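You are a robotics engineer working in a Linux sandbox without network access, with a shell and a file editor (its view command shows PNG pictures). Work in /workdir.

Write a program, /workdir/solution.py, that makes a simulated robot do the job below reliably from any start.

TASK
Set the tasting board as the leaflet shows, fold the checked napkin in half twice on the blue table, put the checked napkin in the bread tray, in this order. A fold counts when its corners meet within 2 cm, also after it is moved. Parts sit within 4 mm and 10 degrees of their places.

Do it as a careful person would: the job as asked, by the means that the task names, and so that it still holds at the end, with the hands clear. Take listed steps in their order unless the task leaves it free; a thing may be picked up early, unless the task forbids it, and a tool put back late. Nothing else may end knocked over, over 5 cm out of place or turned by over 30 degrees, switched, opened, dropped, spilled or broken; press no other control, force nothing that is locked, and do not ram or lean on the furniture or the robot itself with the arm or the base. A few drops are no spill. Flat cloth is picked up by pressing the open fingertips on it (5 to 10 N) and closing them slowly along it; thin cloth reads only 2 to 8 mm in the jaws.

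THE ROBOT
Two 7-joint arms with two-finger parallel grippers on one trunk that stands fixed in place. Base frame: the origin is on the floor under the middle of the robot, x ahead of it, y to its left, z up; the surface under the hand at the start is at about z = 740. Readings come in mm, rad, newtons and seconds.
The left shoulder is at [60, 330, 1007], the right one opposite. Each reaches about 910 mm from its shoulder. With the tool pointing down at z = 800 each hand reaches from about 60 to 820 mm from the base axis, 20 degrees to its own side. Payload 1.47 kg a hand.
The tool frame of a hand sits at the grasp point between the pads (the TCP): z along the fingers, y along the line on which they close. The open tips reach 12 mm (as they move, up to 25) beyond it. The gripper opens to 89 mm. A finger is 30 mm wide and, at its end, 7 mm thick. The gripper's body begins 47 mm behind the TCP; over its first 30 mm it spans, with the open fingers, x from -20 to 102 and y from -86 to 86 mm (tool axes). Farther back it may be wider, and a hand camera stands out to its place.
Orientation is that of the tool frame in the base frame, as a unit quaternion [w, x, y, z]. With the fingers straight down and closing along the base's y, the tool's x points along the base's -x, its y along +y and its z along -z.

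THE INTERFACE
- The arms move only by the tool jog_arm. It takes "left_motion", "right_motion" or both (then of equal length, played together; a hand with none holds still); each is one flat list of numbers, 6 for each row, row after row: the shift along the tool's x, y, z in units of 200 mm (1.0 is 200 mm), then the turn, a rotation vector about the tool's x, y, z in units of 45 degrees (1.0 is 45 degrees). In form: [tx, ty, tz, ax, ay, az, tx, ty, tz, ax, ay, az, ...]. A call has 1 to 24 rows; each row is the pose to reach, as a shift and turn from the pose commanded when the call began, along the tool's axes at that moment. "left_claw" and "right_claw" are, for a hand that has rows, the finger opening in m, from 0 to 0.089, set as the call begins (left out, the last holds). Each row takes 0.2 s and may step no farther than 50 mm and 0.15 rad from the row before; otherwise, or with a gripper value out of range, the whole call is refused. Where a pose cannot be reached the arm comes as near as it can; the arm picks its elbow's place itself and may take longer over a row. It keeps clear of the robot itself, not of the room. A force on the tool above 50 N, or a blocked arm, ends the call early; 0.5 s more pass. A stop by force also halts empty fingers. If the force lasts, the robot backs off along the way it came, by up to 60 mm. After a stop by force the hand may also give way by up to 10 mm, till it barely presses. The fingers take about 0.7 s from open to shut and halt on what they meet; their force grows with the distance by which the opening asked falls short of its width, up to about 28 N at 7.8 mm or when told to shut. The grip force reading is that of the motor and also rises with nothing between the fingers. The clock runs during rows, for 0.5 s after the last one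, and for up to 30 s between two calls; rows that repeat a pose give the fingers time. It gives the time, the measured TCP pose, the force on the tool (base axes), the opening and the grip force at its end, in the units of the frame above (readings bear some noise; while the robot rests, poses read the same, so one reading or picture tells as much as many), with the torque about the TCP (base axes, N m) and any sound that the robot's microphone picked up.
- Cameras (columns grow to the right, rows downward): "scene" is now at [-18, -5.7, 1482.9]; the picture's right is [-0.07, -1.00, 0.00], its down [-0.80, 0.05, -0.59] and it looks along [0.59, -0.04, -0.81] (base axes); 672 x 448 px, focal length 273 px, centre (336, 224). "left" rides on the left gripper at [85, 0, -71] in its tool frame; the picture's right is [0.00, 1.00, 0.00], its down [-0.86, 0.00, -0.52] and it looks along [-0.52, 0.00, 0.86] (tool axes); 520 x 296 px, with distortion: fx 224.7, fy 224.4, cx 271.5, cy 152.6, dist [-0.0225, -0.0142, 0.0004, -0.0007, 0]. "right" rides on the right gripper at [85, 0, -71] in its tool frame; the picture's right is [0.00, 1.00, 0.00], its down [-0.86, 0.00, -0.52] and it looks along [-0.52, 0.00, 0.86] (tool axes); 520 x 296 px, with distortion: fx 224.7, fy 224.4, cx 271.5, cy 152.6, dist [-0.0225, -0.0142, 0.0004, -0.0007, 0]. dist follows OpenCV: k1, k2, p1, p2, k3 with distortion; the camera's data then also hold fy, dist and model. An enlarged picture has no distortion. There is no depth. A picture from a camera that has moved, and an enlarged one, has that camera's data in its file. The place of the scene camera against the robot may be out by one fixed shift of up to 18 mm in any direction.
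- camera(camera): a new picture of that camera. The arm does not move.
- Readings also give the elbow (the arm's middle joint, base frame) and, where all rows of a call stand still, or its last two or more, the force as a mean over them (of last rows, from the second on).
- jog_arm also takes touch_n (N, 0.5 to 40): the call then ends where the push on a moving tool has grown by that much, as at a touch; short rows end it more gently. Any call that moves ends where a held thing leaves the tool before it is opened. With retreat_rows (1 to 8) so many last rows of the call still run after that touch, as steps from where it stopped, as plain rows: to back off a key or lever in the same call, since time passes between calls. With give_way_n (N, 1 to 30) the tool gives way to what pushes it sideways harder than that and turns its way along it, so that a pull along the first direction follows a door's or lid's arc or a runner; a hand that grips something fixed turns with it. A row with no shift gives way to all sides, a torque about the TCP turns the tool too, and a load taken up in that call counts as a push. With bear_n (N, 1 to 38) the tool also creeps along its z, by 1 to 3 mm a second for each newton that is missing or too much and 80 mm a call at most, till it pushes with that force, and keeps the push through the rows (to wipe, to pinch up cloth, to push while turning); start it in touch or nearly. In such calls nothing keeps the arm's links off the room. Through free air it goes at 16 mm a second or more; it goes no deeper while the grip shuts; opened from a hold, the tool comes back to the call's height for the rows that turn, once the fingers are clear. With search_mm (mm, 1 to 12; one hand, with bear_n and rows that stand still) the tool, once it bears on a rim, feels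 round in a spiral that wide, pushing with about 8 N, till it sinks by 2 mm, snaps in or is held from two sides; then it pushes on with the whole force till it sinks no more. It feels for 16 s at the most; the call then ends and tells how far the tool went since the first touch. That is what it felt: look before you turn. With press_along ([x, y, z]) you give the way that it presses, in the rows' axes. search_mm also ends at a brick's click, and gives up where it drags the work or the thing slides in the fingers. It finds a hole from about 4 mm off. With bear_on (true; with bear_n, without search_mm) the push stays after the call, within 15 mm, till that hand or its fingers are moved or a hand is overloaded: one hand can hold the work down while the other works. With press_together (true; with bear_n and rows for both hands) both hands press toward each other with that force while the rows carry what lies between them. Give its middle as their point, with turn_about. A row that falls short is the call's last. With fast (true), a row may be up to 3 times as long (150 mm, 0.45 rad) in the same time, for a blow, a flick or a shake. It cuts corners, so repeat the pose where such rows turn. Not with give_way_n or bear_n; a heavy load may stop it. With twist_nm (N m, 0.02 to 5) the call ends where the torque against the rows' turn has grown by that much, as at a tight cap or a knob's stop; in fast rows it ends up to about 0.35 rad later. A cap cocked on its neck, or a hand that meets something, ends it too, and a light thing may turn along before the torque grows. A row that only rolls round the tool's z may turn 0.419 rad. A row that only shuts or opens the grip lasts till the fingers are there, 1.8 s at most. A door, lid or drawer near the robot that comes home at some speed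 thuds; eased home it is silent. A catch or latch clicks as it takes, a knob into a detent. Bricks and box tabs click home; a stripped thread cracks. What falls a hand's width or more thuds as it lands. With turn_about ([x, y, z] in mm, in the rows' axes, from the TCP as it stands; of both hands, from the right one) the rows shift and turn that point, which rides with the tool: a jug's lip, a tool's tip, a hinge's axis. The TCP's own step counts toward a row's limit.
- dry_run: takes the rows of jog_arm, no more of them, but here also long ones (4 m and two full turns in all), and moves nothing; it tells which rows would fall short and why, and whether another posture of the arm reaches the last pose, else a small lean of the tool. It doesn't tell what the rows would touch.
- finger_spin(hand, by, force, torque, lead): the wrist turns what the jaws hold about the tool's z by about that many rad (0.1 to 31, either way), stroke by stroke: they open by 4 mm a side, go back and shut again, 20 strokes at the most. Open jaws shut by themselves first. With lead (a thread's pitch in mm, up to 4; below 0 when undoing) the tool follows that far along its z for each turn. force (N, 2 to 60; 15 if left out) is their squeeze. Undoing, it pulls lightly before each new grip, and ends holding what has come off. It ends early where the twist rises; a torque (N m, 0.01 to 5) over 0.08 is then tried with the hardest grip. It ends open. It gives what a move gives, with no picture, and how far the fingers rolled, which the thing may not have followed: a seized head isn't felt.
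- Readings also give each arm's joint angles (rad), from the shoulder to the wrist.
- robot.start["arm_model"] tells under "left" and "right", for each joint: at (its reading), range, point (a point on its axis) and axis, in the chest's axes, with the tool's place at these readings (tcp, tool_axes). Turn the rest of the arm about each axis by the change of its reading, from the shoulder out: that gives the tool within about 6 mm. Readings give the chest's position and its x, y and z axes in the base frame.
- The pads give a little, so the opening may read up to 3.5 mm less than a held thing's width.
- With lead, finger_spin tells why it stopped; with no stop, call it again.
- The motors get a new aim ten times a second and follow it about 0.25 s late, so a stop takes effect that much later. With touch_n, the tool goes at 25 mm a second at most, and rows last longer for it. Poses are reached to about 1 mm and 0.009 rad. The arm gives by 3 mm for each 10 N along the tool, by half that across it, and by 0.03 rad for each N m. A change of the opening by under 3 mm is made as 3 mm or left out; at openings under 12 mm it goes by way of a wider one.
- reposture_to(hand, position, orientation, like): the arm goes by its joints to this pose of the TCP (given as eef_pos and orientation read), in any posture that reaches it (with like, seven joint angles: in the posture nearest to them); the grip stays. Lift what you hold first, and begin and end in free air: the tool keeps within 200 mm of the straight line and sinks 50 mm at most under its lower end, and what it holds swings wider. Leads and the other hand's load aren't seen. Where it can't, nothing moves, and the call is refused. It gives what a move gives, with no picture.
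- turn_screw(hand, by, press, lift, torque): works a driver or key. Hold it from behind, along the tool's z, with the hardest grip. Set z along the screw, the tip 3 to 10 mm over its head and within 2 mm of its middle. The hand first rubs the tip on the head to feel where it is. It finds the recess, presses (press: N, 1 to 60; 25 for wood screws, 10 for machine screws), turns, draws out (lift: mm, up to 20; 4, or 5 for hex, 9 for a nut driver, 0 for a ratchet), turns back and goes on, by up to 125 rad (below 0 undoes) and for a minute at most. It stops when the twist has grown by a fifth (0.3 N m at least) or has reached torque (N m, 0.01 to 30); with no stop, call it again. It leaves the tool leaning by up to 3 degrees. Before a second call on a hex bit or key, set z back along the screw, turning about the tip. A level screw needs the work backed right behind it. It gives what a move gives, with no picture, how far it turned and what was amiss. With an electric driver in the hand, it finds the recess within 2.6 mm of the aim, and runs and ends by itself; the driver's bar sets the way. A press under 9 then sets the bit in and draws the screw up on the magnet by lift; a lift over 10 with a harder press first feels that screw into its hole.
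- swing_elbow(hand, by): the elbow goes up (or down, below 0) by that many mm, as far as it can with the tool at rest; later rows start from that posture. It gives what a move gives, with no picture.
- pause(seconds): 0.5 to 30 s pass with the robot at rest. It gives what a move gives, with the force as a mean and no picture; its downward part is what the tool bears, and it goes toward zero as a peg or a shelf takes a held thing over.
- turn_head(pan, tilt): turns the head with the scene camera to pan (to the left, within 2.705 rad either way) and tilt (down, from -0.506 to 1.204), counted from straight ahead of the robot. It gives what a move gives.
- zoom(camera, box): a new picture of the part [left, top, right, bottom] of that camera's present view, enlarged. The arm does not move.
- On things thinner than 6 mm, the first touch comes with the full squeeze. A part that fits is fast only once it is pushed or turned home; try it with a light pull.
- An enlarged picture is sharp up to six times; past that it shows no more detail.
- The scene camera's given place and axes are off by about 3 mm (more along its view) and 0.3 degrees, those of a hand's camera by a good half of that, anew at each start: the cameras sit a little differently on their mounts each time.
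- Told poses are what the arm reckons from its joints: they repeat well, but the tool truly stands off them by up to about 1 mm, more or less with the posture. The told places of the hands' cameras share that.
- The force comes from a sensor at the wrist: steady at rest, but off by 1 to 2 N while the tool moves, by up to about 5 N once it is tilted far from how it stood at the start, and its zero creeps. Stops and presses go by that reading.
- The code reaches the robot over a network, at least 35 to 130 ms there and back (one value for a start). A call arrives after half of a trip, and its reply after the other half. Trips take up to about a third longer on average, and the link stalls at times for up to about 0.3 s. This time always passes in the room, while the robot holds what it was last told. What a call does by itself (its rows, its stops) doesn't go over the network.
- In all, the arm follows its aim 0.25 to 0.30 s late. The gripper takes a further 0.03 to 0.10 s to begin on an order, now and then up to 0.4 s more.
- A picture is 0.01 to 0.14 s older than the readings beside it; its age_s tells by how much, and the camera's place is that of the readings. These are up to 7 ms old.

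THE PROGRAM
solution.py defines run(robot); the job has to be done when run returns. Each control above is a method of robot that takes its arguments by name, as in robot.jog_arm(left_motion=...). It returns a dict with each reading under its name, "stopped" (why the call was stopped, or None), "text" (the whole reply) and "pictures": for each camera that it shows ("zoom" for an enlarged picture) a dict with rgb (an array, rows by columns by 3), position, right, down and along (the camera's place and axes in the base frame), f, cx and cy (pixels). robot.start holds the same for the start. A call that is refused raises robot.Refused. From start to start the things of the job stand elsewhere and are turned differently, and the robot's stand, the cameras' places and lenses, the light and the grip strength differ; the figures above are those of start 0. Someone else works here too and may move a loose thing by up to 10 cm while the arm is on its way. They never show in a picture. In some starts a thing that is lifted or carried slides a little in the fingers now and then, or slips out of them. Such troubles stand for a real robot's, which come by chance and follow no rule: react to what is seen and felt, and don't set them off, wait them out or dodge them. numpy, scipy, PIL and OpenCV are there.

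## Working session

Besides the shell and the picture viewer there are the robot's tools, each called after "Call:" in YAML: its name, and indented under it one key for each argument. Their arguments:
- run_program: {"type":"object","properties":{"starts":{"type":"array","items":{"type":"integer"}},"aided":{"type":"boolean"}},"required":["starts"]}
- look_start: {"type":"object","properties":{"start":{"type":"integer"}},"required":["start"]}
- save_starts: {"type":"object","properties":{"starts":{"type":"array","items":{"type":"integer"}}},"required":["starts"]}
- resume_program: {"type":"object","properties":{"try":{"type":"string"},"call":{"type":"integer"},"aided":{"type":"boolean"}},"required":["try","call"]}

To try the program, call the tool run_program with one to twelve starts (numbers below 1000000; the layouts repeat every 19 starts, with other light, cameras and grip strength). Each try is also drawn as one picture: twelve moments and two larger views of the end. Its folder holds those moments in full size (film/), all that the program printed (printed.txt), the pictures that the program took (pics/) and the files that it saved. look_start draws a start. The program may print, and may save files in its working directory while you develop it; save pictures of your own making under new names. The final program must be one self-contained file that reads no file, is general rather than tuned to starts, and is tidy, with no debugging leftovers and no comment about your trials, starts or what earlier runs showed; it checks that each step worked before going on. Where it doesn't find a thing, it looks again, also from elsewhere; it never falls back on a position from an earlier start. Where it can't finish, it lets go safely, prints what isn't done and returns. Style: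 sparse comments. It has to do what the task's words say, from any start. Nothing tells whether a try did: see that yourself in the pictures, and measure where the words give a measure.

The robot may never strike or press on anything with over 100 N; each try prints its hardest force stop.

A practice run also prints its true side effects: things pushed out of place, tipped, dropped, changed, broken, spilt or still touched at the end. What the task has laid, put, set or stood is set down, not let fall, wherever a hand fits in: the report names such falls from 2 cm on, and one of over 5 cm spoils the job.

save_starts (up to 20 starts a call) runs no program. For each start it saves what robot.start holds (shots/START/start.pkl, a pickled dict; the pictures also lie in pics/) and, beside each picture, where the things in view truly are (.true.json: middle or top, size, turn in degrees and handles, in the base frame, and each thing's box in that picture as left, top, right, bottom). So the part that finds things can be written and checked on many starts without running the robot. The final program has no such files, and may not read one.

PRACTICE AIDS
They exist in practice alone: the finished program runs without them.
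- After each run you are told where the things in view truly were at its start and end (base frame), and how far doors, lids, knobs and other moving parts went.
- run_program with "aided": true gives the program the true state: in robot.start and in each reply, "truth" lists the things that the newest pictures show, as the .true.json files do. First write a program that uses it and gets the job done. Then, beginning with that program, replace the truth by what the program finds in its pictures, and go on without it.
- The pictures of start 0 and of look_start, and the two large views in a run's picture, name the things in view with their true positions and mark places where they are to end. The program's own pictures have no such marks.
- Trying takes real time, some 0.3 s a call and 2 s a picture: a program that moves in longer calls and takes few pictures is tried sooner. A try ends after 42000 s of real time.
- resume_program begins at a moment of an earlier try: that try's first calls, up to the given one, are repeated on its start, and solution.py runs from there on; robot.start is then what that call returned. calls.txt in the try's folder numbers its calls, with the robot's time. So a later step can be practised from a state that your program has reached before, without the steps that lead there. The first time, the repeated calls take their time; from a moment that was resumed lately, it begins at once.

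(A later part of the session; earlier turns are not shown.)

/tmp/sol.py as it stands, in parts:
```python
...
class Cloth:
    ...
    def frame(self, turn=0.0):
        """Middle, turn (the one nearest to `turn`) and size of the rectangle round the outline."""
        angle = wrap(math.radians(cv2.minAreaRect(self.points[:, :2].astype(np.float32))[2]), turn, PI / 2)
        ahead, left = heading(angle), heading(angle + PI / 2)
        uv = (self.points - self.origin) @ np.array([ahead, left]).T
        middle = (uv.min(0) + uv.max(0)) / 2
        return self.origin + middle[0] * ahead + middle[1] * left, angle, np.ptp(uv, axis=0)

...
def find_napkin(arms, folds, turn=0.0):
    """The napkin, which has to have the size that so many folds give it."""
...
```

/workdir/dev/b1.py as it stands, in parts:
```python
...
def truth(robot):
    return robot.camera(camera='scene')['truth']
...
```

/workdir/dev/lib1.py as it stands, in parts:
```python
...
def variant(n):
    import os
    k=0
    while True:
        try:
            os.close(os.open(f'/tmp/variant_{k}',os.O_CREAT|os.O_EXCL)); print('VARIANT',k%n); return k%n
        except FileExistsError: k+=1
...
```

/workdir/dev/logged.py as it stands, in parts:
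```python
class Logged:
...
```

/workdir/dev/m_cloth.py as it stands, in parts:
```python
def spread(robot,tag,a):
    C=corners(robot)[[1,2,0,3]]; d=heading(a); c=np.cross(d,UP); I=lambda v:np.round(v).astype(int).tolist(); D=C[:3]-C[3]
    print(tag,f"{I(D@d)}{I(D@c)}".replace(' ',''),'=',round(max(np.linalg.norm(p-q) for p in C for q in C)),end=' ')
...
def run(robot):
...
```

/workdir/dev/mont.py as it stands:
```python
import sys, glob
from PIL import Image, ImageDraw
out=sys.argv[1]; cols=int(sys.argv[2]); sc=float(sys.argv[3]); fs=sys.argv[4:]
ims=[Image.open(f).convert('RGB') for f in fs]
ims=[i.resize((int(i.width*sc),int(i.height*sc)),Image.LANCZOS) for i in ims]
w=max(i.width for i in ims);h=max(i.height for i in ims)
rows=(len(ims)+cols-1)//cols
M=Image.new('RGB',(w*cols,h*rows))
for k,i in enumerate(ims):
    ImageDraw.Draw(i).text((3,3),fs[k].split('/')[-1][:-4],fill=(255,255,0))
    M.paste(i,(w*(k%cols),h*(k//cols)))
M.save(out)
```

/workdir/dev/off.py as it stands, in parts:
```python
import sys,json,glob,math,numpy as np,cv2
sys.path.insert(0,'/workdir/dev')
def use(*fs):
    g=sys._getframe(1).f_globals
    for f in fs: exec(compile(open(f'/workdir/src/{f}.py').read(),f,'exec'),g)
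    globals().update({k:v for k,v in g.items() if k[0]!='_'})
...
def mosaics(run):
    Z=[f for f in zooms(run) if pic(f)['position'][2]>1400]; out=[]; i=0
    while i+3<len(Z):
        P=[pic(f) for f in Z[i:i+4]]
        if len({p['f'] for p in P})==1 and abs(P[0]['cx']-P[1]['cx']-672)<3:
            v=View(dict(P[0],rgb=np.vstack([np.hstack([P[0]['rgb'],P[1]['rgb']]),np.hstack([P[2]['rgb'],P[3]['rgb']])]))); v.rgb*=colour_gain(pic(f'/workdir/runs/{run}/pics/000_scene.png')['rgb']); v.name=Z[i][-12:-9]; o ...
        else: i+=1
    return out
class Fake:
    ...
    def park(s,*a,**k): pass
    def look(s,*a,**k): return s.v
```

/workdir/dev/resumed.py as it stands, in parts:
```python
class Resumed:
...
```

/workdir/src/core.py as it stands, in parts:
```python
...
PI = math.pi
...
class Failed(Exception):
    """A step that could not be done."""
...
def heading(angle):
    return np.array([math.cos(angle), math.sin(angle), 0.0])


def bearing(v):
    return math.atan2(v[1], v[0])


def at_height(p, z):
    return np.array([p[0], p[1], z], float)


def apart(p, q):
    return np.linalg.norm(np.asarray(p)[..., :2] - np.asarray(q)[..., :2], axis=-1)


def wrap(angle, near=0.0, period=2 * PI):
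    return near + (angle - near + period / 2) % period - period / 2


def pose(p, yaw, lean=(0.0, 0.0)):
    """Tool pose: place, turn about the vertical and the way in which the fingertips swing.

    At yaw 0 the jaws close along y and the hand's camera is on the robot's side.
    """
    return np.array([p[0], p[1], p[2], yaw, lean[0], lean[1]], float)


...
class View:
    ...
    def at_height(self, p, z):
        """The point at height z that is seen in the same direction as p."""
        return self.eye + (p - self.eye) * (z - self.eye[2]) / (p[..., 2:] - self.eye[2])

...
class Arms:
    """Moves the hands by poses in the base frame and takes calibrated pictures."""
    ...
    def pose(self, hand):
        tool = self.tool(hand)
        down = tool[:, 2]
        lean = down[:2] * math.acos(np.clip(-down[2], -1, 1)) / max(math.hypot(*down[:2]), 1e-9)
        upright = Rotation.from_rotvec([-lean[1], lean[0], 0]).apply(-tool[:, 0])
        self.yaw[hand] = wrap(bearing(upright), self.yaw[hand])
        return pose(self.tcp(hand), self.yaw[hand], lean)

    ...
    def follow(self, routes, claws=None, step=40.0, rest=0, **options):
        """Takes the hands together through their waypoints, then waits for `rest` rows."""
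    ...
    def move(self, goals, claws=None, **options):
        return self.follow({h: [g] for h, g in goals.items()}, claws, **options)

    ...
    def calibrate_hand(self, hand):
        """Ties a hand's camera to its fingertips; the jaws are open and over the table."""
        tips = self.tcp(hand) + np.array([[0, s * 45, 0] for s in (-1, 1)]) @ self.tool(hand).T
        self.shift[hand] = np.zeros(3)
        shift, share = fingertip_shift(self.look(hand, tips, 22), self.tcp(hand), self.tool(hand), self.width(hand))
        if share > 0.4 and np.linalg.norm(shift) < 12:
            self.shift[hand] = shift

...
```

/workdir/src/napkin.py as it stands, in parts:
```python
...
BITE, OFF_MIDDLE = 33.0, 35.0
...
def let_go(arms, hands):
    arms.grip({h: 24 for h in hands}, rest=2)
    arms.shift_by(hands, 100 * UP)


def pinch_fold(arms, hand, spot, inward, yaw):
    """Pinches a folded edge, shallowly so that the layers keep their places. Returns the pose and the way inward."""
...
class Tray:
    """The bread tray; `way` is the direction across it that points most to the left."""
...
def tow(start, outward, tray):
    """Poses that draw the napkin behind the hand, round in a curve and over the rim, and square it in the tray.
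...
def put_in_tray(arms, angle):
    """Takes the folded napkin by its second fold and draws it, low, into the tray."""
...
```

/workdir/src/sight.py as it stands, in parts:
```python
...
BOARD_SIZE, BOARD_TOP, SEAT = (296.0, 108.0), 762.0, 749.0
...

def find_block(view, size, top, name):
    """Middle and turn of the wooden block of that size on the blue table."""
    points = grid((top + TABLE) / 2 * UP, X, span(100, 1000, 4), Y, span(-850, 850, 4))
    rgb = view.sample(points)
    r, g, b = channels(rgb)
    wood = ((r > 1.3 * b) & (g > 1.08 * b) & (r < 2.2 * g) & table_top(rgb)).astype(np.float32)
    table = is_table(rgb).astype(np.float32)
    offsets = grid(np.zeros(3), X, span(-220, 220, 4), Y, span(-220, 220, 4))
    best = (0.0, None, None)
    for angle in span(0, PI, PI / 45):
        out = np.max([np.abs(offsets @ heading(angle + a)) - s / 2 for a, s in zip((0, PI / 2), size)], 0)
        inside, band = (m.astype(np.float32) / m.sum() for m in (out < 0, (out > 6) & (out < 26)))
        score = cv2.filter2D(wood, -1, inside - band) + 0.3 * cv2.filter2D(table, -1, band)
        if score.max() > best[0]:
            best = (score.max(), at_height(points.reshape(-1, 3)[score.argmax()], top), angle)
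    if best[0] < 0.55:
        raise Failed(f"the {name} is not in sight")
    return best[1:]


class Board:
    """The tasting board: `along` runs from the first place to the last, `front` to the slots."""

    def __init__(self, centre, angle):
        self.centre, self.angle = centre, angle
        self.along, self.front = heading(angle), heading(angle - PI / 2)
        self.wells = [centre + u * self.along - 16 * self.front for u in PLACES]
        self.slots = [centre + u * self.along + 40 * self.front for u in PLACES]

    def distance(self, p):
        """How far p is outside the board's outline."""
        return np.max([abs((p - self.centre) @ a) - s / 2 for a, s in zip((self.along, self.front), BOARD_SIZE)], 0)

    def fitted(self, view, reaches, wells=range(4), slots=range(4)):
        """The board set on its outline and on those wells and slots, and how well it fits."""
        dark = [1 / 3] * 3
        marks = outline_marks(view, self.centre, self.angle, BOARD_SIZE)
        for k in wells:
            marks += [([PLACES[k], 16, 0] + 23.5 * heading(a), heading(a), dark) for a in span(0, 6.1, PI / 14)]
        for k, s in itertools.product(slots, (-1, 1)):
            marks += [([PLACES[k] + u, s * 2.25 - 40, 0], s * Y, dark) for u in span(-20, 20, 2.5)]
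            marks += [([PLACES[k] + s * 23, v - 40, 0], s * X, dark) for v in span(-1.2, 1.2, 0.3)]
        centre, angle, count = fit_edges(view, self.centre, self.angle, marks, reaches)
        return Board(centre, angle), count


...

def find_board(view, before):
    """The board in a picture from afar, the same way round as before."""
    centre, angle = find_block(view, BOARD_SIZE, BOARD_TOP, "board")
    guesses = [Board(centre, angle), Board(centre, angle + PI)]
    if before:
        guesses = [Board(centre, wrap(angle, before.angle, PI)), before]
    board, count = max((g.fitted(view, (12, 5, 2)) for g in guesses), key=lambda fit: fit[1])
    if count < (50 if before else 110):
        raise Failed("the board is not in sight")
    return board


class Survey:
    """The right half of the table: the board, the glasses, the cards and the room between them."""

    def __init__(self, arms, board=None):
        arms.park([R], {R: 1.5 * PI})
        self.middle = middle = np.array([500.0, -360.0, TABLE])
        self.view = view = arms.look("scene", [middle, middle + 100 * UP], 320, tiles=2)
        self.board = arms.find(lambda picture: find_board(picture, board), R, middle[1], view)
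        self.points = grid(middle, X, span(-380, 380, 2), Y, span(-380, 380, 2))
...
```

```bash
cd /workdir && grep -n -v "set_board\|place_\|pick_\|survey" runs/106_start110/log.txt | cut -d: -f2- | cut -c1-170 | sed -n '8,60p' | grep -v "pinch<"; ls runs/106_start110/pics | grep png | tail -28 | tr '\n' ' '
```

```text
218 jog_ar settle<press_down<slot_in<insert_card | r [622.0, -201.6, 823.4] F[1.0, 0.0, -0.1] w2.8
219 jog_ar settle<press_down<slot_in<insert_card | r [621.9, -202.0, 823.3] F[0.8, -0.1, 0.0] w2.8
220 jog_ar settle<press_down<slot_in<insert_card | r [622.9, -200.9, 823.2] F[0.5, -0.3, 0.0] w2.8
221 jog_ar settle<press_down<slot_in<insert_card | r [621.9, -201.9, 823.2] F[0.3, -0.3, -0.1] w2.8
259 jog_ar settle<press_down<slot_in<insert_card | r [615.4, -273.7, 823.6] F[1.0, 0.1, 0.1] w2.8
260 jog_ar settle<press_down<slot_in<insert_card | r [615.1, -274.7, 822.7] F[0.8, 0.2, 0.0] w2.8
261 jog_ar settle<press_down<slot_in<insert_card | r [615.2, -273.6, 822.5] F[0.5, -0.2, -0.1] w2.8
262 jog_ar settle<press_down<slot_in<insert_card | r [615.4, -274.9, 823.9] F[0.7, 0.2, 0.0] w2.8
299 jog_ar settle<press_down<slot_in<insert_card | r [609.1, -344.8, 823.5] F[0.5, 0.5, -0.3] w2.8
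300 jog_ar settle<press_down<slot_in<insert_card | r [609.0, -344.9, 823.3] F[0.2, 0.1, -0.3] w2.8
301 jog_ar settle<press_down<slot_in<insert_card | r [609.0, -344.9, 823.4] F[0.3, 0.2, -0.2] w2.8
302 jog_ar settle<press_down<slot_in<insert_card | r [608.4, -344.0, 822.6] F[0.4, 0.2, -0.6] w2.8
306 jog_ar settle<press_down<slot_in<insert_card | r [610.5, -344.9, 823.4] F[0.7, -0.1, -0.5] w2.8
307 jog_ar settle<press_down<slot_in<insert_card | r [609.5, -344.9, 823.1] F[0.9, 0.0, -0.3] w2.8
314 jog_ar park<first_fold<fold_napkin | l [260.1, 599.6, 959.9] F[-0.2, -0.1, 0.6] w88.8 | r [260.7, -600.8, 960.0] F[0.8, 0.1, -0.4] w22.0
315 repost park<first_fold<fold_napkin
316 camera look<find<find_napkin<first_fold
317 zoom look<outline<find<find_napkin
318 camera look<first_fold<fold_napkin
319 jog_ar middle_line<first_fold<fold_napkin | l [547.1, 257.3, 889.3] F[-0.4, 0.3, 0.6] w88.8 | r [526.5, -98.2, 888.3] F[0.7, -0.5, 0.0] w88.8
320 zoom look<calibrate_hand<middle_line<first_fold
321 camera look<middle_line<first_fold<fold_napkin
322 zoom look<calibrate_hand<middle_line<first_fold
323 camera look<middle_line<first_fold<fold_napkin
324 jog_ar middle_line<first_fold<fold_napkin | l [540.5, 232.2, 810.5] F[-0.1, 0.1, 0.7] w40.0 | r [523.5, -91.8, 809.9] F[0.9, 0.0, 0.0] w39.5
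325 camera look<middle_line<first_fold<fold_napkin
326 camera look<middle_line<first_fold<fold_napkin
336 jog_ar first_fold<fold_napkin | l [535.4, 228.5, 963.2] F[-0.3, -0.1, 0.3] w2.0 | r [319.3, -11.8, 962.6] F[0.9, 0.0, 0.0] w2.5
337 jog_ar first_fold<fold_napkin | l [691.9, 66.5, 774.6] F[-0.4, 0.0, 0.6] w2.0 | r [464.6, -160.8, 774.6] F[0.9, -0.2, 0.1] w2.5
338 jog_ar grip<let_go<first_fold<fold_napkin | l [692.1, 66.5, 775.1] F[-0.2, 0.2, 0.6] w24.0
339 jog_ar let_go<first_fold<fold_napkin | l [691.8, 65.9, 873.8] F[-0.1, -0.2, 0.6] w24.0
340 jog_ar park<second_fold<fold_napkin | l [259.3, 598.8, 960.7] F[-0.3, -0.1, 0.3] w24.0
341 camera look<find<find_napkin<second_fold
342 zoom look<outline<find<find_napkin
343 jog_ar take_open_corner<second_fold<fold_napkin | r [478.0, -57.0, 865.9] F[0.9, -0.4, -0.1] w2.5
344 jog_ar take_open_corner<second_fold<fold_napkin | l [330.3, -20.5, 855.2] F[-0.6, 1.2, -1.2] w84.8
345 swing_ take_open_corner<second_fold<fold_napkin
346 jog_ar take_open_corner<second_fold<fold_napkin | l [331.3, -60.6, 805.6] F[-0.4, 1.0, -1.1] w84.8
347 jog_ar take_open_corner<second_fold<fold_napkin | l [376.6, -60.5, 776.1] F[-0.5, 1.2, -1.5] w84.8
348 jog_ar grip<take_open_corner<second_fold<fold_napkin | l [376.7, -60.5, 776.1] F[-0.6, 1.2, -1.5] w60.0
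349 jog_ar grip<take_open_corner<second_fold<fold_napkin | l [376.7, -60.5, 776.2] F[-0.6, 1.2, -1.4] w40.0
350 jog_ar grip<take_open_corner<second_fold<fold_napkin | l [376.7, -60.5, 776.1] F[-0.6, 1.2, -1.4] w20.0
351 jog_ar grip<take_open_corner<second_fold<fold_napkin | l [376.7, -60.5, 776.2] F[-0.6, 1.2, -1.4] w2.5
352 jog_ar grip<take_open_corner<second_fold<fold_napkin | l [376.7, -60.5, 776.2] F[-0.7, 1.3, -1.5] w2.5
309_zoom.png 310_zoom.png 314_zoom.png 316_zoom.png 328_right.png 336_zoom.png 353_zoom.png 356_scene.png 357_zoom.png 358_scene.png 360_zoom.png 361_left.png 362_zoom.png 363_right.png 365_left.png 366_right.png 382_scene.png 383_zoom.png 402_scene.png 403_zoom.png 406_scene.png 407_scene.png 408_zoom.png 410_left.png 430_scene.png 437_scene.png 438_scene.png 439_zoom.png 
```

```bash
cd /workdir && P=runs/106_start110/pics; python3 dev/mont.py pics/m.png 3 0.62 $P/357_zoom.png $P/363_right.png $P/366_right.png $P/383_zoom.png $P/403_zoom.png $P/439_zoom.png; grep "pinch\|carry\|flip" runs/106_start110/log.txt | cut -c1-170
```

```text
27 jog_ar carry_along<place_glass<set_board | r [530.2, -352.8, 835.6] F[0.2, 0.0, -1.3] w51.5
30 jog_ar carry_along<place_glass<set_board | r [663.0, -351.8, 857.7] F[0.2, -0.1, -1.1] w51.5
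55 jog_ar carry_along<place_glass<set_board | r [539.9, -183.4, 835.2] F[0.1, -0.1, -1.3] w51.2
58 jog_ar carry_along<place_glass<set_board | r [669.1, -281.3, 855.9] F[-0.2, -0.1, -0.9] w51.2
80 jog_ar carry_along<place_glass<set_board | r [520.4, -260.2, 835.2] F[0.1, 0.2, -1.4] w52.8
81 jog_ar carry_along<place_glass<set_board | r [540.4, -240.3, 834.9] F[-0.1, 0.3, -1.4] w52.8
84 jog_ar carry_along<place_glass<set_board | r [675.6, -206.4, 857.7] F[-0.2, 0.2, -1.3] w52.8
118 jog_ar carry_along<place_glass<set_board | r [450.4, -310.1, 834.8] F[0.5, 0.1, -1.0] w51.5
119 jog_ar carry_along<place_glass<set_board | r [540.1, -179.7, 835.2] F[0.4, 0.2, -1.4] w51.5
122 jog_ar carry_along<place_glass<set_board | r [683.2, -135.8, 858.6] F[0.4, 0.3, -0.8] w51.5
166 jog_ar carry_along<place_card<set_board | r [560.4, -159.5, 835.4] F[0.2, -0.5, 0.4] w2.8
167 jog_ar carry_along<place_card<set_board | r [620.2, -130.5, 834.6] F[0.6, -0.3, 0.0] w2.8
206 jog_ar carry_along<place_card<set_board | r [560.3, -197.2, 834.4] F[0.9, 0.1, -0.1] w2.8
207 jog_ar carry_along<place_card<set_board | r [612.9, -201.8, 834.3] F[0.6, 0.1, -0.2] w2.8
247 jog_ar carry_along<place_card<set_board | r [560.5, -269.4, 834.2] F[0.8, 0.3, 0.1] w2.8
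248 jog_ar carry_along<place_card<set_board | r [605.7, -272.6, 834.3] F[0.7, -0.1, 0.2] w2.8
287 jog_ar carry_along<place_card<set_board | r [560.5, -349.8, 834.0] F[0.9, 0.3, -0.1] w2.8
288 jog_ar carry_along<place_card<set_board | r [599.1, -345.5, 834.7] F[0.8, -0.1, 0.0] w2.8
327 jog_ar touch_down<pinch<first_fold<fold_napkin | l [540.7, 232.1, 776.8] F[0.3, 0.3, 0.4] w40.0 | r [523.6, -90.9, 776.6] F[0.7, 0.2, -0.5] w39.5
328 jog_ar touch_down<pinch<first_fold<fold_napkin | l [540.6, 231.4, 765.7] F[0.0, 0.4, 1.6] w40.0 STOP stopped in row 1 (left hand): the force on the tool changed by as
329 jog_ar touch_down<pinch<first_fold<fold_napkin | r [524.1, -91.1, 765.2] F[1.0, -0.1, 1.2] w39.5 STOP stopped in row 1 (right hand): the force on the tool changed by 
330 jog_ar pinch<first_fold<fold_napkin | l [541.2, 231.3, 765.2] F[-1.2, -0.3, 7.6] w40.0 | r [524.3, -90.9, 765.0] F[-0.3, -1.2, 7.5] w40.0
331 jog_ar pinch<first_fold<fold_napkin | l [541.4, 231.4, 765.3] F[-0.7, -0.5, 6.2] w40.0 | r [524.2, -91.0, 765.0] F[-0.1, -0.1, 7.1] w40.0
332 jog_ar pinch<first_fold<fold_napkin | l [541.0, 231.8, 766.3] F[-1.3, 0.1, 9.1] w12.8 | r [524.1, -91.1, 766.0] F[0.2, -0.2, 8.3] w11.2
333 jog_ar pinch<first_fold<fold_napkin | l [540.6, 231.9, 765.8] F[0.0, 0.8, 6.8] w2.0 | r [523.6, -91.3, 765.5] F[1.7, 0.8, 5.6] w2.5
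334 jog_ar grip<pinch<first_fold<fold_napkin | l [540.6, 231.9, 765.8] F[-0.1, 0.9, 6.9] w2.0 | r [523.6, -91.3, 765.5] F[1.7, 1.0, 5.7] w2.5
335 jog_ar pinch<first_fold<fold_napkin | l [537.6, 231.8, 774.2] F[-0.2, -0.2, 0.5] w2.0 | r [521.6, -92.5, 773.9] F[0.6, 0.5, -0.1] w2.5
353 jog_ar flip<second_fold<fold_napkin | l [575.8, 120.6, 845.5] F[-0.6, -0.3, -0.2] w2.5 | r [656.0, 35.2, 847.7] F[0.3, 0.5, -0.2] w2.5
354 jog_ar flip<second_fold<fold_napkin | l [614.5, 159.0, 780.9] F[-1.2, -0.2, -0.2] w2.5 | r [688.3, 76.9, 777.8] F[0.4, 0.5, 0.1] w2.5
355 jog_ar grip<flip<second_fold<fold_napkin | l [614.4, 159.9, 780.8] F[-1.3, 0.0, 0.0] w16.5 | r [689.3, 76.8, 778.3] F[1.1, -0.3, 0.2] w23.5
356 jog_ar flip<second_fold<fold_napkin | l [566.0, 258.8, 911.3] F[-1.1, -0.1, -0.6] w16.5 | r [604.4, -7.9, 908.7] F[1.0, -0.2, 0.3] w23.5
362 jog_ar park<look<carry<put_in_tray | l [259.9, 599.9, 959.5] F[-1.0, 0.1, 0.0] w16.5 | r [259.8, -599.5, 959.9] F[0.8, -0.3, 0.2] w23.5
363 repost park<look<carry<put_in_tray
364 camera look<find<look<carry
367 jog_ar pinch_fold<carry<put_in_tray | l [565.9, -14.3, 827.9] F[-0.8, -0.3, 0.4] w42.5
368 camera look<pinch_fold<carry<put_in_tray
369 jog_ar touch_down<pinch<pinch_fold<carry | l [573.8, -3.9, 777.7] F[-0.6, -0.1, 0.0] w42.5
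370 jog_ar touch_down<pinch<pinch_fold<carry | l [574.2, -4.8, 766.3] F[-0.6, -0.2, 1.4] w42.5 STOP stopped in row 1 (left hand): the force on the tool changed by as much
371 jog_ar pinch<pinch_fold<carry<put_in_tray | l [575.0, -4.8, 766.0] F[-1.2, 0.6, 6.6] w42.8
372 jog_ar pinch<pinch_fold<carry<put_in_tray | l [575.6, -3.2, 765.7] F[-0.1, -0.5, 5.8] w42.8
373 jog_ar pinch<pinch_fold<carry<put_in_tray | l [577.7, -0.9, 765.7] F[0.1, 0.0, 6.7] w38.5
374 jog_ar pinch<pinch_fold<carry<put_in_tray | l [578.3, 0.0, 766.6] F[0.2, -0.3, 7.3] w32.5
375 jog_ar pinch<pinch_fold<carry<put_in_tray | l [579.0, 1.4, 766.5] F[0.0, -0.8, 6.7] w29.5
376 jog_ar pinch<pinch_fold<carry<put_in_tray | l [579.7, 1.9, 767.0] F[-1.7, -1.3, 9.0] w25.5
377 jog_ar pinch<pinch_fold<carry<put_in_tray | l [581.5, 6.0, 767.2] F[-1.3, -2.0, 7.9] w22.0
378 jog_ar pinch<pinch_fold<carry<put_in_tray | l [582.3, 6.3, 767.3] F[-2.0, -1.0, 7.1] w17.2
379 jog_ar pinch<pinch_fold<carry<put_in_tray | l [585.1, 8.8, 767.4] F[-1.6, -1.0, 7.2] w14.5
380 jog_ar pinch<pinch_fold<carry<put_in_tray | l [585.4, 9.2, 767.5] F[-1.8, -1.4, 6.8] w13.2
381 jog_ar pinch<pinch_fold<carry<put_in_tray | l [586.6, 10.5, 767.5] F[-1.8, -0.9, 8.2] w12.0
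382 jog_ar pinch<pinch_fold<carry<put_in_tray | l [586.3, 10.7, 767.6] F[-1.1, -1.2, 7.2] w12.0
383 jog_ar grip<pinch<pinch_fold<carry | l [586.3, 10.7, 767.6] F[-1.0, -1.2, 7.2] w12.0
384 jog_ar pinch<pinch_fold<carry<put_in_tray | l [585.4, 14.4, 774.5] F[-0.6, -0.2, 0.6] w11.2
385 jog_ar carry<put_in_tray | l [468.3, 170.5, 787.3] F[-0.6, -0.3, 0.3] w2.8
386 jog_ar carry<put_in_tray | l [566.9, 219.7, 796.1] F[-0.7, 0.3, 0.1] w2.8
387 camera look<carry<put_in_tray
388 jog_ar carry<put_in_tray | l [571.7, 447.4, 815.6] F[-1.0, -0.1, 0.2] w2.8
389 jog_ar carry<put_in_tray | l [523.1, 481.3, 784.4] F[0.0, -0.4, 3.7] w2.8
390 jog_ar grip<let_go<carry<put_in_tray | l [523.0, 481.0, 782.9] F[-0.8, -0.3, 0.3] w24.0
391 jog_ar let_go<carry<put_in_tray | l [521.8, 480.9, 883.0] F[-0.5, -0.4, -0.2] w24.0
392 jog_ar park<look<carry<put_in_tray | l [259.4, 598.0, 960.6] F[-0.6, -0.5, 0.4] w24.0 | r [259.9, -600.3, 959.8] F[1.3, 0.1, 0.1] w23.5
393 repost park<look<carry<put_in_tray
394 camera look<find<look<carry
```

View /workdir/pics/m.png

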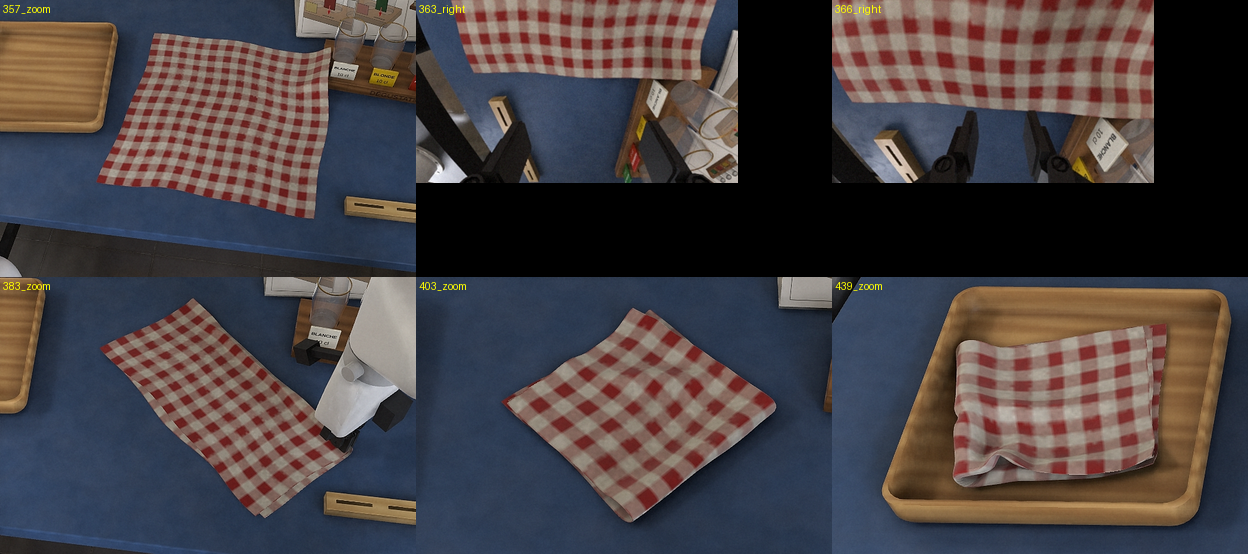

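```bash
cd /workdir && for d in runs/10[0-36]_start*; do if [ -f $d/log.txt ]; then echo -n "$d "; grep "pinch<pinch_fold<carry\|jog_ar carry<" $d/log.txt | grep -v touch_down | sed 's/.* w//' | tr '\n' ' '; echo; fi; done | grep -v "start[0-9]* $"; cat dev/m_cloth.py mkc.sh dev/m_scan.py
```

```text
runs/102_start12 42.8 42.8 38.4 32.8 29.6 24.8 21.6 16.4 14.0 9.6 8.4 8.0 8.0 2.8 2.8 2.8 2.8 2.8 
runs/102_start13 42.9 42.9 38.2 32.8 29.6 25.4 21.8 17.6 12.9 10.9 5.5 5.5 5.5 2.7 2.7 2.7 2.7 2.7 
runs/102_start16 42.8 42.8 38.4 34.0 30.8 26.4 22.0 18.0 15.2 12.0 8.0 2.8 2.8 2.8 2.8 2.8 2.8 2.8 
runs/102_start17 42.8 42.8 38.4 32.8 29.6 25.7 21.2 18.0 14.5 10.0 6.5 6.0 6.0 2.7 2.7 2.7 2.7 2.7 
runs/102_start2 42.8 42.8 38.5 33.8 29.5 25.9 21.6 18.0 14.0 10.4 7.2 3.2 3.2 2.9 2.9 2.9 
runs/102_start3 42.1 42.1 38.9 34.6 30.2 26.6 22.7 18.4 14.4 12.2 11.2 11.2 11.2 10.4 2.9 2.9 2.9 3.2 
runs/102_start5 42.9 42.9 38.1 32.3 30.1 25.9 22.1 17.6 14.7 12.2 10.2 10.2 10.2 2.9 2.9 2.9 2.9 2.9 
runs/102_start9 42.9 42.9 38.5 34.4 28.1 25.9 20.4 17.0 13.3 8.5 4.4 3.3 3.3 3.0 3.0 3.0 3.0 3.0 
runs/103_start102 42.8 42.4 38.4 34.0 29.6 25.6 22.4 17.2 14.0 10.0 8.0 8.0 8.0 3.2 3.2 3.2 3.2 3.2 
runs/103_start105 42.3 42.9 38.3 32.5 29.9 25.2 22.0 17.7 14.8 11.3 7.2 2.3 2.3 2.3 2.3 2.3 2.3 2.3 
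runs/103_start106 43.1 42.9 38.5 34.3 29.9 26.8 23.1 17.6 14.7 12.8 11.7 10.8 10.8 2.4 2.4 2.4 2.4 
runs/103_start108 42.8 42.8 38.4 34.4 30.4 26.8 22.4 18.4 14.8 12.4 11.6 11.6 11.6 2.4 2.4 2.4 2.4 2.4 
runs/106_start101 42.8 42.8 38.5 34.6 29.2 25.9 21.6 17.6 13.3 10.4 7.2 6.8 6.8 3.2 3.2 3.2 3.2 
runs/106_start103 42.8 42.8 38.4 31.9 30.0 24.8 21.6 16.8 13.7 11.5 9.7 7.6 7.6 2.7 2.7 2.7 2.7 2.7 
runs/106_start104 42.3 42.8 38.4 31.1 28.8 24.9 20.7 17.1 13.7 12.3 11.2 11.2 11.2 10.4 10.4 2.5 2.5 2.8 
runs/106_start107 42.9 42.9 38.1 32.4 30.0 25.9 22.4 18.1 14.3 10.5 6.8 6.8 6.8 3.2 3.2 3.2 3.2 3.2 
runs/106_start109 42.8 42.8 38.4 33.6 30.4 25.6 22.0 18.4 13.2 12.0 11.6 10.8 10.8 10.4 2.4 2.4 2.4 2.4 
runs/106_start110 42.8 42.8 38.5 32.5 29.5 25.5 22.0 17.2 14.5 13.2 12.0 12.0 12.0 11.2 2.8 2.8 2.8 2.8 
runs/106_start111 42.8 42.8 38.8 34.4 30.4 26.4 22.4 18.4 14.0 12.4 4.0 4.0 4.0 4.0 4.0 4.0 4.0 3.2 


def spread(robot,tag,a):
    C=corners(robot)[[1,2,0,3]]; d=heading(a); c=np.cross(d,UP); I=lambda v:np.round(v).astype(int).tolist(); D=C[:3]-C[3]
    print(tag,f"{I(D@d)}{I(D@c)}".replace(' ',''),'=',round(max(np.linalg.norm(p-q) for p in C for q in C)),end=' ')
_ch=check_hold
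def check_hold(arms,hands):
    print(*[arms.width(h) for h in hands],end=' ')
    if list(hands)==[L]: arms.look(L); spread(arms.robot,'',arms.pose(L)[3]+PI/2)
    _ch(arms,hands)
def run(robot):
    robot=Logged(robot); arms=Arms(robot)
    try:
        arms.park(yaws={L: PI / 2, R: 1.5 * PI})
        t=truth(robot,'bread tray'); arms.shift['scene']=at_height(np.array(t.get('top') or t['centre'])-Tray(arms.look('scene')).centre,0)
        global SIDE; SIDE=(58,40)[variant(2)]; print('SIDE',SIDE)
        strip=attempt(arms, lambda _: first_fold(arms)); print(strip.middle[:2],end=' ')
        a=attempt(arms, lambda _: second_fold(arms, strip), 3); spread(robot,'FOLD',a); print()
        put_in_tray(arms,a); tray=Tray(arms.look('scene')); n=find_napkin(arms,2); m,b,s=n.frame(-PI/2); spread(robot,'TRAY',b)
        print('turn',round(math.degrees(wrap(b-bearing(tray.way),0,PI/2))),'out',round(tray.distance(n.points).max()),(m-tray.centre)[:2].round())
    except (Failed,robot.Refused) as e: print('FAILED',e)
#!/bin/bash
cd /workdir; ./mk.sh src/core.py src/cloth.py src/sight.py src/board.py src/napkin.py dev/logged.py dev/common.py ${1:-dev/m_cloth.py}


def pinch3(arms,P,w,inward,F,step,lead):
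    def at(d): return shifted(P,d*inward+(arms.tcp(L)[2]-P[2])*UP)
    arms.touch_down({L:P}); arms.move({L:at(0)},rest=2,bear_n=F)
    if lead: arms.play({L:[at(lead)]},bear_n=F)
    for g in np.linspace(w,3,math.ceil((w-3)/step)+1)[1:]:
        d=(w-g)/2+lead*(g>3)
        arms.play({L:[at(d)]},{L:g if g>3 else 0},bear_n=F)
    arms.grip({L:0},rest=0); base=at(d); arms.move({L:shifted(base,12*UP)}); return base
def run(robot):
    r=Logged(Resumed(robot)); arms=Arms(r); I=lambda v:str(np.round(v).astype(int).tolist()).replace(' ','')
    t=truth(r,'bread tray'); arms.shift['scene']=at_height(np.array(t.get('top') or t['centre'])-Tray(arms.look('scene')).centre,0)
    middle, a, size = find_napkin(arms, 2, PI/4).frame(PI/4); inward,left=heading(a),heading(a+PI/2)
    O = at_height(middle - inward * size[0] / 2-left*size[1]/2, CLOTH + 6)
    def C(): 
        c=np.array([t for t in robot.camera(camera='left')['truth'] if 'napkin' in t['name']][0]['own_corners'],float)[[1,2,0,3]]
        c=c[:3]-c[3]; return np.r_[c@inward,-c[:2]@left]
    yaw=lambda: wrap(bearing(inward) + 1.5 * PI,1.75*PI)
    arms.move({L: pose(O+30*left + (SHUT + 120) * UP, yaw())}, {L: 89}, rest=1); arms.calibrate_hand(L)
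    c0=C(); print(I(c0))
    for bite,off,F,step,lead,lean in SCAN:
        w=bite+9
        arms.move({L: pose(O+30*left + (SHUT + 70) * UP, yaw())}, {L: w}, rest=2)
        close = Cloth(arms.look(L), O, 110, 0.5)
        ends = [close.edge(O + s * left, -inward,35) for s in (25, 85)]
        left=unit(ends[1] - ends[0]); inward = np.cross(left, UP)
        O=close.edge(ends[0]+35*inward-25*left,-left,25)-35*inward
        goal = fingertips_at(at_height(O,CLOTH+1) + (bite - w/2) * inward+off*left, yaw(), w, lean*inward[:2])
        base = pinch3(arms, goal, w, inward, F,step,lead)
        c1=C(); wd=arms.width(L)
        arms.follow({L:[shifted(base,20*UP-6*inward),shifted(base,50*UP-6*inward),shifted(base,15*UP-(bite+2)*inward)]},step=15)
        wd2=arms.width(L); arms.grip({L:24},rest=2); arms.shift_by([L],60*UP); c2=C()
        print(bite,off,F,step,lead,lean,'|',round(base[2]-765,1),wd,wd2,I(c1-c0),I(c2-c0)); c0=c2
        O=O-8*inward
SCAN=[(31,33,7,4,2,0),(34,33,7,4,2,0),(31,33,7,4,2,0.08),(31,20,7,4,2,0),(37,33,7,4,2,0),(31,33,4,4,2,0.08),(34,20,7,4,2,0.08),(28,33,7,4,2,0.08),(31,45,7,4,2,0.08),(31,33,7,4,4,0)]
```

```bash
cd /workdir && python3 - <<'E'
s=open('src/sight.py').read()
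old=s[s.index('def find_board'):s.index('class Survey')]
new='''def find_board(view, before):
    """The board in a picture from afar; once its front is known, by its outline alone, which the parts hide least."""
    centre, angle = find_block(view, BOARD_SIZE, BOARD_TOP, "board", 0.45 if before else 0.55)
    if before:
        guesses = [Board(centre, wrap(angle, before.angle, PI)), before]
        fits = [guess.fitted(view, (12, 5, 3), [], [], 1.5) for guess in guesses]
    else:
        fits = [Board(centre, angle + turn).fitted(view, (12, 5, 2)) for turn in (0, PI)]
    board, count = max(fits, key=lambda fit: fit[1])
    if count < (30 if before else 110):
        raise Failed("the board is not in sight")
    return board


'''
s=s.replace(old,new)
s=s.replace('def find_block(view, size, top, name):','def find_block(view, size, top, name, least=0.55):').replace('if best[0] < 0.55:','if best[0] < least:')
s=s.replace('wells=range(4), slots=range(4)):','wells=range(4), slots=range(4), play=0.5):').replace('self.angle, marks, reaches)\n        return Board','self.angle, marks, reaches, play)\n        return Board')
open('src/sight.py','w').write(s)
E
cat > /tmp/t.py <<'E'
import sys; sys.path.insert(0,'/workdir/dev')
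from off import *
use('core','cloth','sight','board','napkin')
import glob,inspect
src=open('/workdir/src/sight.py').read(); f=src[src.index('def find_block'):src.index('class Board')].replace('    if best[0] < least','    SC.append(best[0])\n    if best[0] < least'); exec(f)
for r in sorted(glob.glob('/workdir/runs/10[36]_start*')):
  r=r.split('/')[-1]; SC=[]
  M=mosaics(r)
  b=b0=find_board(M[0],None); e=[]
  for v in M[1:11]:
    b=find_board(v,b); e.append(apart(b.wells+b.slots,b0.wells+b0.slots).max())
  print(r,np.round([SC[0],min(SC)],2),np.round(e).astype(int))
E
python3 /tmp/t.py
cat > dev/m_carry.py <<'E'


exec(open('/workdir/dev/m_cloth.py').read().split('def run')[0]) if 0 else None
E
python3 - <<'E'
s=open('/workdir/dev/m_cloth.py').read()
s=s.replace("        global SIDE; SIDE=(58,40)[variant(2)]; print('SIDE',SIDE)\n","")
open('/workdir/dev/m_cloth.py','w').write(s)
open('/workdir/dev/m_carry.py','w').write(s.split('def run')[0]+'''def run(robot):
    robot=Logged(Resumed(robot)); arms=Arms(robot)
    t=truth(robot,'bread tray'); arms.shift['scene']=at_height(np.array(t.get('top') or t['centre'])-Tray(arms.look('scene')).centre,0)
    arms.move({L:pose([400,250,900],1.5*PI)},{L:89},rest=2); arms.calibrate_hand(L); arms.park([L],{L:1.5*PI})
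    a=find_napkin(arms,2,PI/4).frame(PI/4)[1]; spread(robot,'FOLD',a); print()
    put_in_tray(arms,a); n=find_napkin(arms,2); m,b,s=n.frame(-PI/2); spread(robot,'TRAY',b)
''')
E
./mkc.sh dev/m_carry.py; grep -h "FOLD\|TRAY" runs/102_start*/printed.txt
```

```text
103_start101 [1.15 0.59] [0 1 0 1 1 2 2 2]
103_start102 [1.1  0.83] [0 0 0 0 0 0 1 1 1]
103_start103 [1.04 0.77] [2 1 1 1 1 2 2 3]
103_start104 [1.09 0.72] [1 1 1 1 2 2 2 2 2]
103_start105 [1.02 0.8 ] [1 1 1 0 0 0 0 2 2]
103_start106 [1.09 0.8 ] [1 1 1 1 0 1 1 1 1 1]
103_start107 [1.12 0.72] [1 1 1 1 1 0 1 1]
103_start108 [1.01 0.71] [1 1 0 0 0 1 1 1]
106_start101 [1.15 0.66] [0 1 1 1 1 1 1 1 1]
106_start103 [1.04 0.77] [2 1 1 1 0 3 6 6]
106_start104 [1.09 0.67] [1 1 1 1 1 1 1 1]
106_start107 [1.12 0.75] [1 0 1 1 1 1 2 2 2]
106_start109 [1.08 0.78] [1 1 1 0 0 0 1 2 2]
106_start110 [0.9  0.66] [3 3 3 3 3 3 2 2]
106_start111 [1.09 0.85] [1 1 1 1 0 1 0 1]
106_start112 [1.04 0.7 ] [1 0 1 0 0 0 0 0 0 0]
2.0 2.4 [440.  50.] 2.0 2.4 FOLD [5,3,12][-7,-10,-4] = 12 
2.8  [6,3,12][-7,-8,-4] = 13 2.8  [4,-2,10][-7,-7,-7] = 13 TRAY [5,-3,14][1,3,1] = 18 turn 2 out -6 [-4. 22.]
2.0 2.3 [535.  50.] 2.0 2.3 FOLD [4,-1,11][-8,-11,-5] = 17 
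2.7  [4,-1,11][-10,-12,-6] = 17 2.7  [2,-5,10][-8,-7,-8] = 17 TRAY [0,-9,9][-2,-2,-2] = 20 turn -3 out -18 [-2. 15.]
2.0 2.0 [495.   0.] 2.4 2.0 FOLD [9,5,11][2,-6,-5] = 12 
TRAY [6,1,8][10,9,-1] = 12 turn 10 out 0 [ 9. 20.]
2.0 2.0 [535.  35.] 2.4 2.0 FOLD [11,9,12][4,-1,-4] = 12 
2.7  [12,9,12][4,0,-5] = 12 2.7  [12,7,11][3,-2,-5] = 12 TRAY [11,3,11][7,5,-1] = 13 turn -8 out -17 [-8. 16.]
2.2 2.2 [490. -55.] 2.5 2.2 FOLD [6,1,12][-3,-10,-6] = 13 
2.5 2.2 [520.   0.] 2.5 2.2 FOLD [7,3,11][-1,-7,-4] = 12 
10.4  [7,4,11][-3,-8,-5] = 13 2.9  [4,0,10][-1,-5,-5] = 12 TRAY [0,-5,7][3,-1,-2] = 14 turn -1 out -16 [-5. 18.]
2.6 2.6 [490. -10.] 1.9 2.6 FOLD [4,1,12][-6,-9,-3] = 15 
2.9  [5,2,13][-7,-8,-3] = 14 2.9  [3,-2,12][-6,-8,-5] = 16 TRAY [5,-4,15][1,2,2] = 20 turn 0 out -10 [-4. 21.]
2.2 1.9 [470.  30.] 1.9 1.9 FOLD [10,8,13][-3,-9,-3] = 14 
3.0  [11,8,13][2,-1,-4] = 14 3.0  [12,7,12][3,0,-6] = 14 TRAY [10,2,12][11,10,2] = 15 turn -2 out -20 [-9. 12.]
```

Call:
resume_program:
  try: "106_start110"
  call: 361
  aided: true

```text
start 110: the program ran to its end; ended at 557 s after 54 calls; force stops 0; side effects: none; picture: runs/107_start110/film.png
truly, at the start (base frame, mm): beer tasting board middle [661.0, -245.0, 751.0], turned -96.0 degrees; tasting glass middle [476.0, -230.0, 784.0], turned 130.0 degrees; wheat beer card middle [370.0, -308.0, 770.0], turned -90.0 degrees; tasting glass middle [459.0, -464.0, 784.0], turned -94.0 degrees; pale beer card middle [370.0, -176.0, 770.0], turned -90.0 degrees; tasting glass middle [503.0, -381.0, 784.0], turned -138.0 degrees; amber beer card middle [370.0, -374.0, 770.0], turned -90.0 degrees; tasting glass middle [366.0, -463.0, 784.0], turned 103.0 degrees; hoppy beer card middle [370.0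, -242.0, 770.0], turned -90.0 degrees; checked napkin middle [537.0, 72.0, 741.0], its own corners [[364.0, 270.0, 741.0], [344.0, -92.0, 741.0], [698.0, -112.0, 770.0], [723.0, 243.0, 741.0]], 100% lying open; blue table top [645.0, 70.0, 740.0], turned -90.0 degrees; bread tray top [574.0, 426.0, 745.0], turned -84.0 degrees; leaflet middle [860.0, -248.0, 873.0], turned -86.0 degrees
truly, at the end (base frame, mm): beer tasting board middle [661.0, -244.0, 751.0], turned -96.0 degrees; tasting glass middle [675.0, -282.0, 793.0], turned 130.0 degrees; wheat beer card middle [632.0, -133.0, 774.0], turned -96.0 degrees; tasting glass middle [682.0, -209.0, 793.0], turned -94.0 degrees; pale beer card middle [625.0, -204.0, 774.0], turned -96.0 degrees; tasting glass middle [668.0, -353.0, 793.0], turned -138.0 degrees; amber beer card middle [618.0, -276.0, 774.0], turned -96.0 degrees; tasting glass middle [686.0, -138.0, 793.0], turned 102.0 degrees; hoppy beer card middle [611.0, -347.0, 774.0], turned -96.0 degrees; checked napkin middle [568.0, 429.0, 749.0], its own corners [[668.0, 349.0, 747.0], [665.0, 360.0, 747.0], [668.0, 368.0, 750.0], [664.0, 354.0, 746.0]], 26% lying open; blue table top [645.0, 70.0, 740.0], turned -90.0 degrees; bread tray top [574.0, 426.0, 745.0], turned -84.0 degrees; bread tray middle [574.0, 426.0, 755.0], turned -84.0 degrees
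FOLD [5,1,9][-2,-6,-7] = 11 
3.2  [5,-1,9][-4,-9,-6] = 11 3.2  [4,-3,7][-4,-7,-9] = 11 TRAY [-6,-14,5][-2,-5,-4] = 19
```

```bash
cd /workdir
python3 - <<'E'
s=open('/workdir/dev/m_cloth.py').read()
open('/workdir/dev/m_carry2.py','w').write(s.split('_ch=')[0]+'''def run(robot):
    robot=Logged(Resumed(robot)); arms=Arms(robot)
    t=truth(robot,'bread tray'); arms.shift['scene']=at_height(np.array(t.get('top') or t['centre'])-Tray(arms.look('scene')).centre,0)
    arms.move({L:pose([400,250,900],1.5*PI)},{L:89},rest=2); arms.calibrate_hand(L); arms.park([L],{L:1.5*PI})
    tray=Tray(arms.look('scene'))
    middle, angle, size = find_napkin(arms,2,PI/4).frame(PI/4); spread(robot,'FOLD',angle); print()
    spot = middle - heading(angle) * size[0] / 2 + heading(angle - PI / 2) * OFF_MIDDLE
    base, inward = pinch_fold(arms, L, spot, heading(angle), angle + 1.5 * PI)
    route = tow(base, bearing(inward) + PI, tray)
    n=len(route); cuts=[0,n-17]+list(range(n-14,n+1,2))
    for i,j in zip(cuts,cuts[1:]):
        arms.follow({L:route[i:j]},step=20); P=arms.pose(L)
        arms.look('scene',tray.centre-70*tray.way,190)
        spread(robot,f'{round((P[:3]-tray.centre)@tray.way)},{round((P[:3]-tray.centre)@tray.side)},{round(P[2]-base[2])},{round(math.degrees(P[3]))}',P[3]+PI/2); print()
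    let_go(arms,[L]); spread(robot,'END',P[3]+PI/2)
''')
E
./mkc.sh dev/m_carry2.py
```

```text
(no output)
```

Call:
resume_program:
  try: "106_start110"
  call: 361
  aided: true

```text
start 110: the program ran to its end; ended at 552 s after 63 calls; force stops 0; side effects: none; picture: runs/108_start110/film.png
truly, at the start (base frame, mm): beer tasting board middle [661.0, -245.0, 751.0], turned -96.0 degrees; tasting glass middle [476.0, -230.0, 784.0], turned 130.0 degrees; wheat beer card middle [370.0, -308.0, 770.0], turned -90.0 degrees; tasting glass middle [459.0, -464.0, 784.0], turned -94.0 degrees; pale beer card middle [370.0, -176.0, 770.0], turned -90.0 degrees; tasting glass middle [503.0, -381.0, 784.0], turned -138.0 degrees; amber beer card middle [370.0, -374.0, 770.0], turned -90.0 degrees; tasting glass middle [366.0, -463.0, 784.0], turned 103.0 degrees; hoppy beer card middle [370.0, -242.0, 770.0], turned -90.0 degrees; checked napkin middle [537.0, 72.0, 741.0], its own corners [[364.0, 270.0, 741.0], [344.0, -92.0, 741.0], [698.0, -112.0, 770.0], [723.0, 243.0, 741.0]], 100% lying open; blue table top [645.0, 70.0, 740.0], turned -90.0 degrees; bread tray top [574.0, 426.0, 745.0], turned -84.0 degrees; leaflet middle [860.0, -248.0, 873.0], turned -86.0 degrees
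truly, at the end (base frame, mm): beer tasting board middle [661.0, -244.0, 751.0], turned -96.0 degrees; tasting glass middle [675.0, -282.0, 793.0], turned 130.0 degrees; wheat beer card middle [632.0, -133.0, 774.0], turned -96.0 degrees; tasting glass middle [682.0, -209.0, 793.0], turned -94.0 degrees; pale beer card middle [625.0, -204.0, 774.0], turned -96.0 degrees; tasting glass middle [668.0, -353.0, 793.0], turned -138.0 degrees; amber beer card middle [618.0, -276.0, 774.0], turned -96.0 degrees; tasting glass middle [686.0, -138.0, 793.0], turned 102.0 degrees; hoppy beer card middle [611.0, -347.0, 774.0], turned -96.0 degrees; checked napkin middle [567.0, 427.0, 748.0], its own corners [[662.0, 343.0, 747.0], [658.0, 346.0, 748.0], [660.0, 356.0, 750.0], [660.0, 350.0, 746.0]], 26% lying open; blue table top [645.0, 70.0, 740.0], turned -90.0 degrees; bread tray top [574.0, 426.0, 745.0], turned -84.0 degrees; bread tray middle [574.0, 426.0, 755.0], turned -84.0 degrees
FOLD [5,1,9][-2,-6,-7] = 11 
-225,107,19,159 [4,-1,8][-3,-6,-8] = 11 
-203,23,30,118 [4,-2,8][-3,-7,-8] = 11 
-170,1,50,123 [5,-3,9][-3,-7,-6] = 12 
-132,-19,50,130 [5,-2,9][-3,-7,-7] = 12 
-93,-28,51,139 [4,-4,8][-3,-6,-7] = 13 
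-48,-26,51,152 [5,-4,8][-1,-5,-6] = 12 
-6,-11,49,166 [6,0,9][3,-4,-1] = 17 
34,3,44,173 [0,-5,1][2,-5,-1] = 11 
62,43,16,194 [3,-6,7][3,-1,0] = 13 
END [3,-6,7][3,-1,0] = 13
```

```bash
cd /workdir && python3 dev/mont.py pics/m.png 3 0.6 $(ls runs/108_start110/pics/*zoom.png | tail -9)
```

```text
(no output)
```

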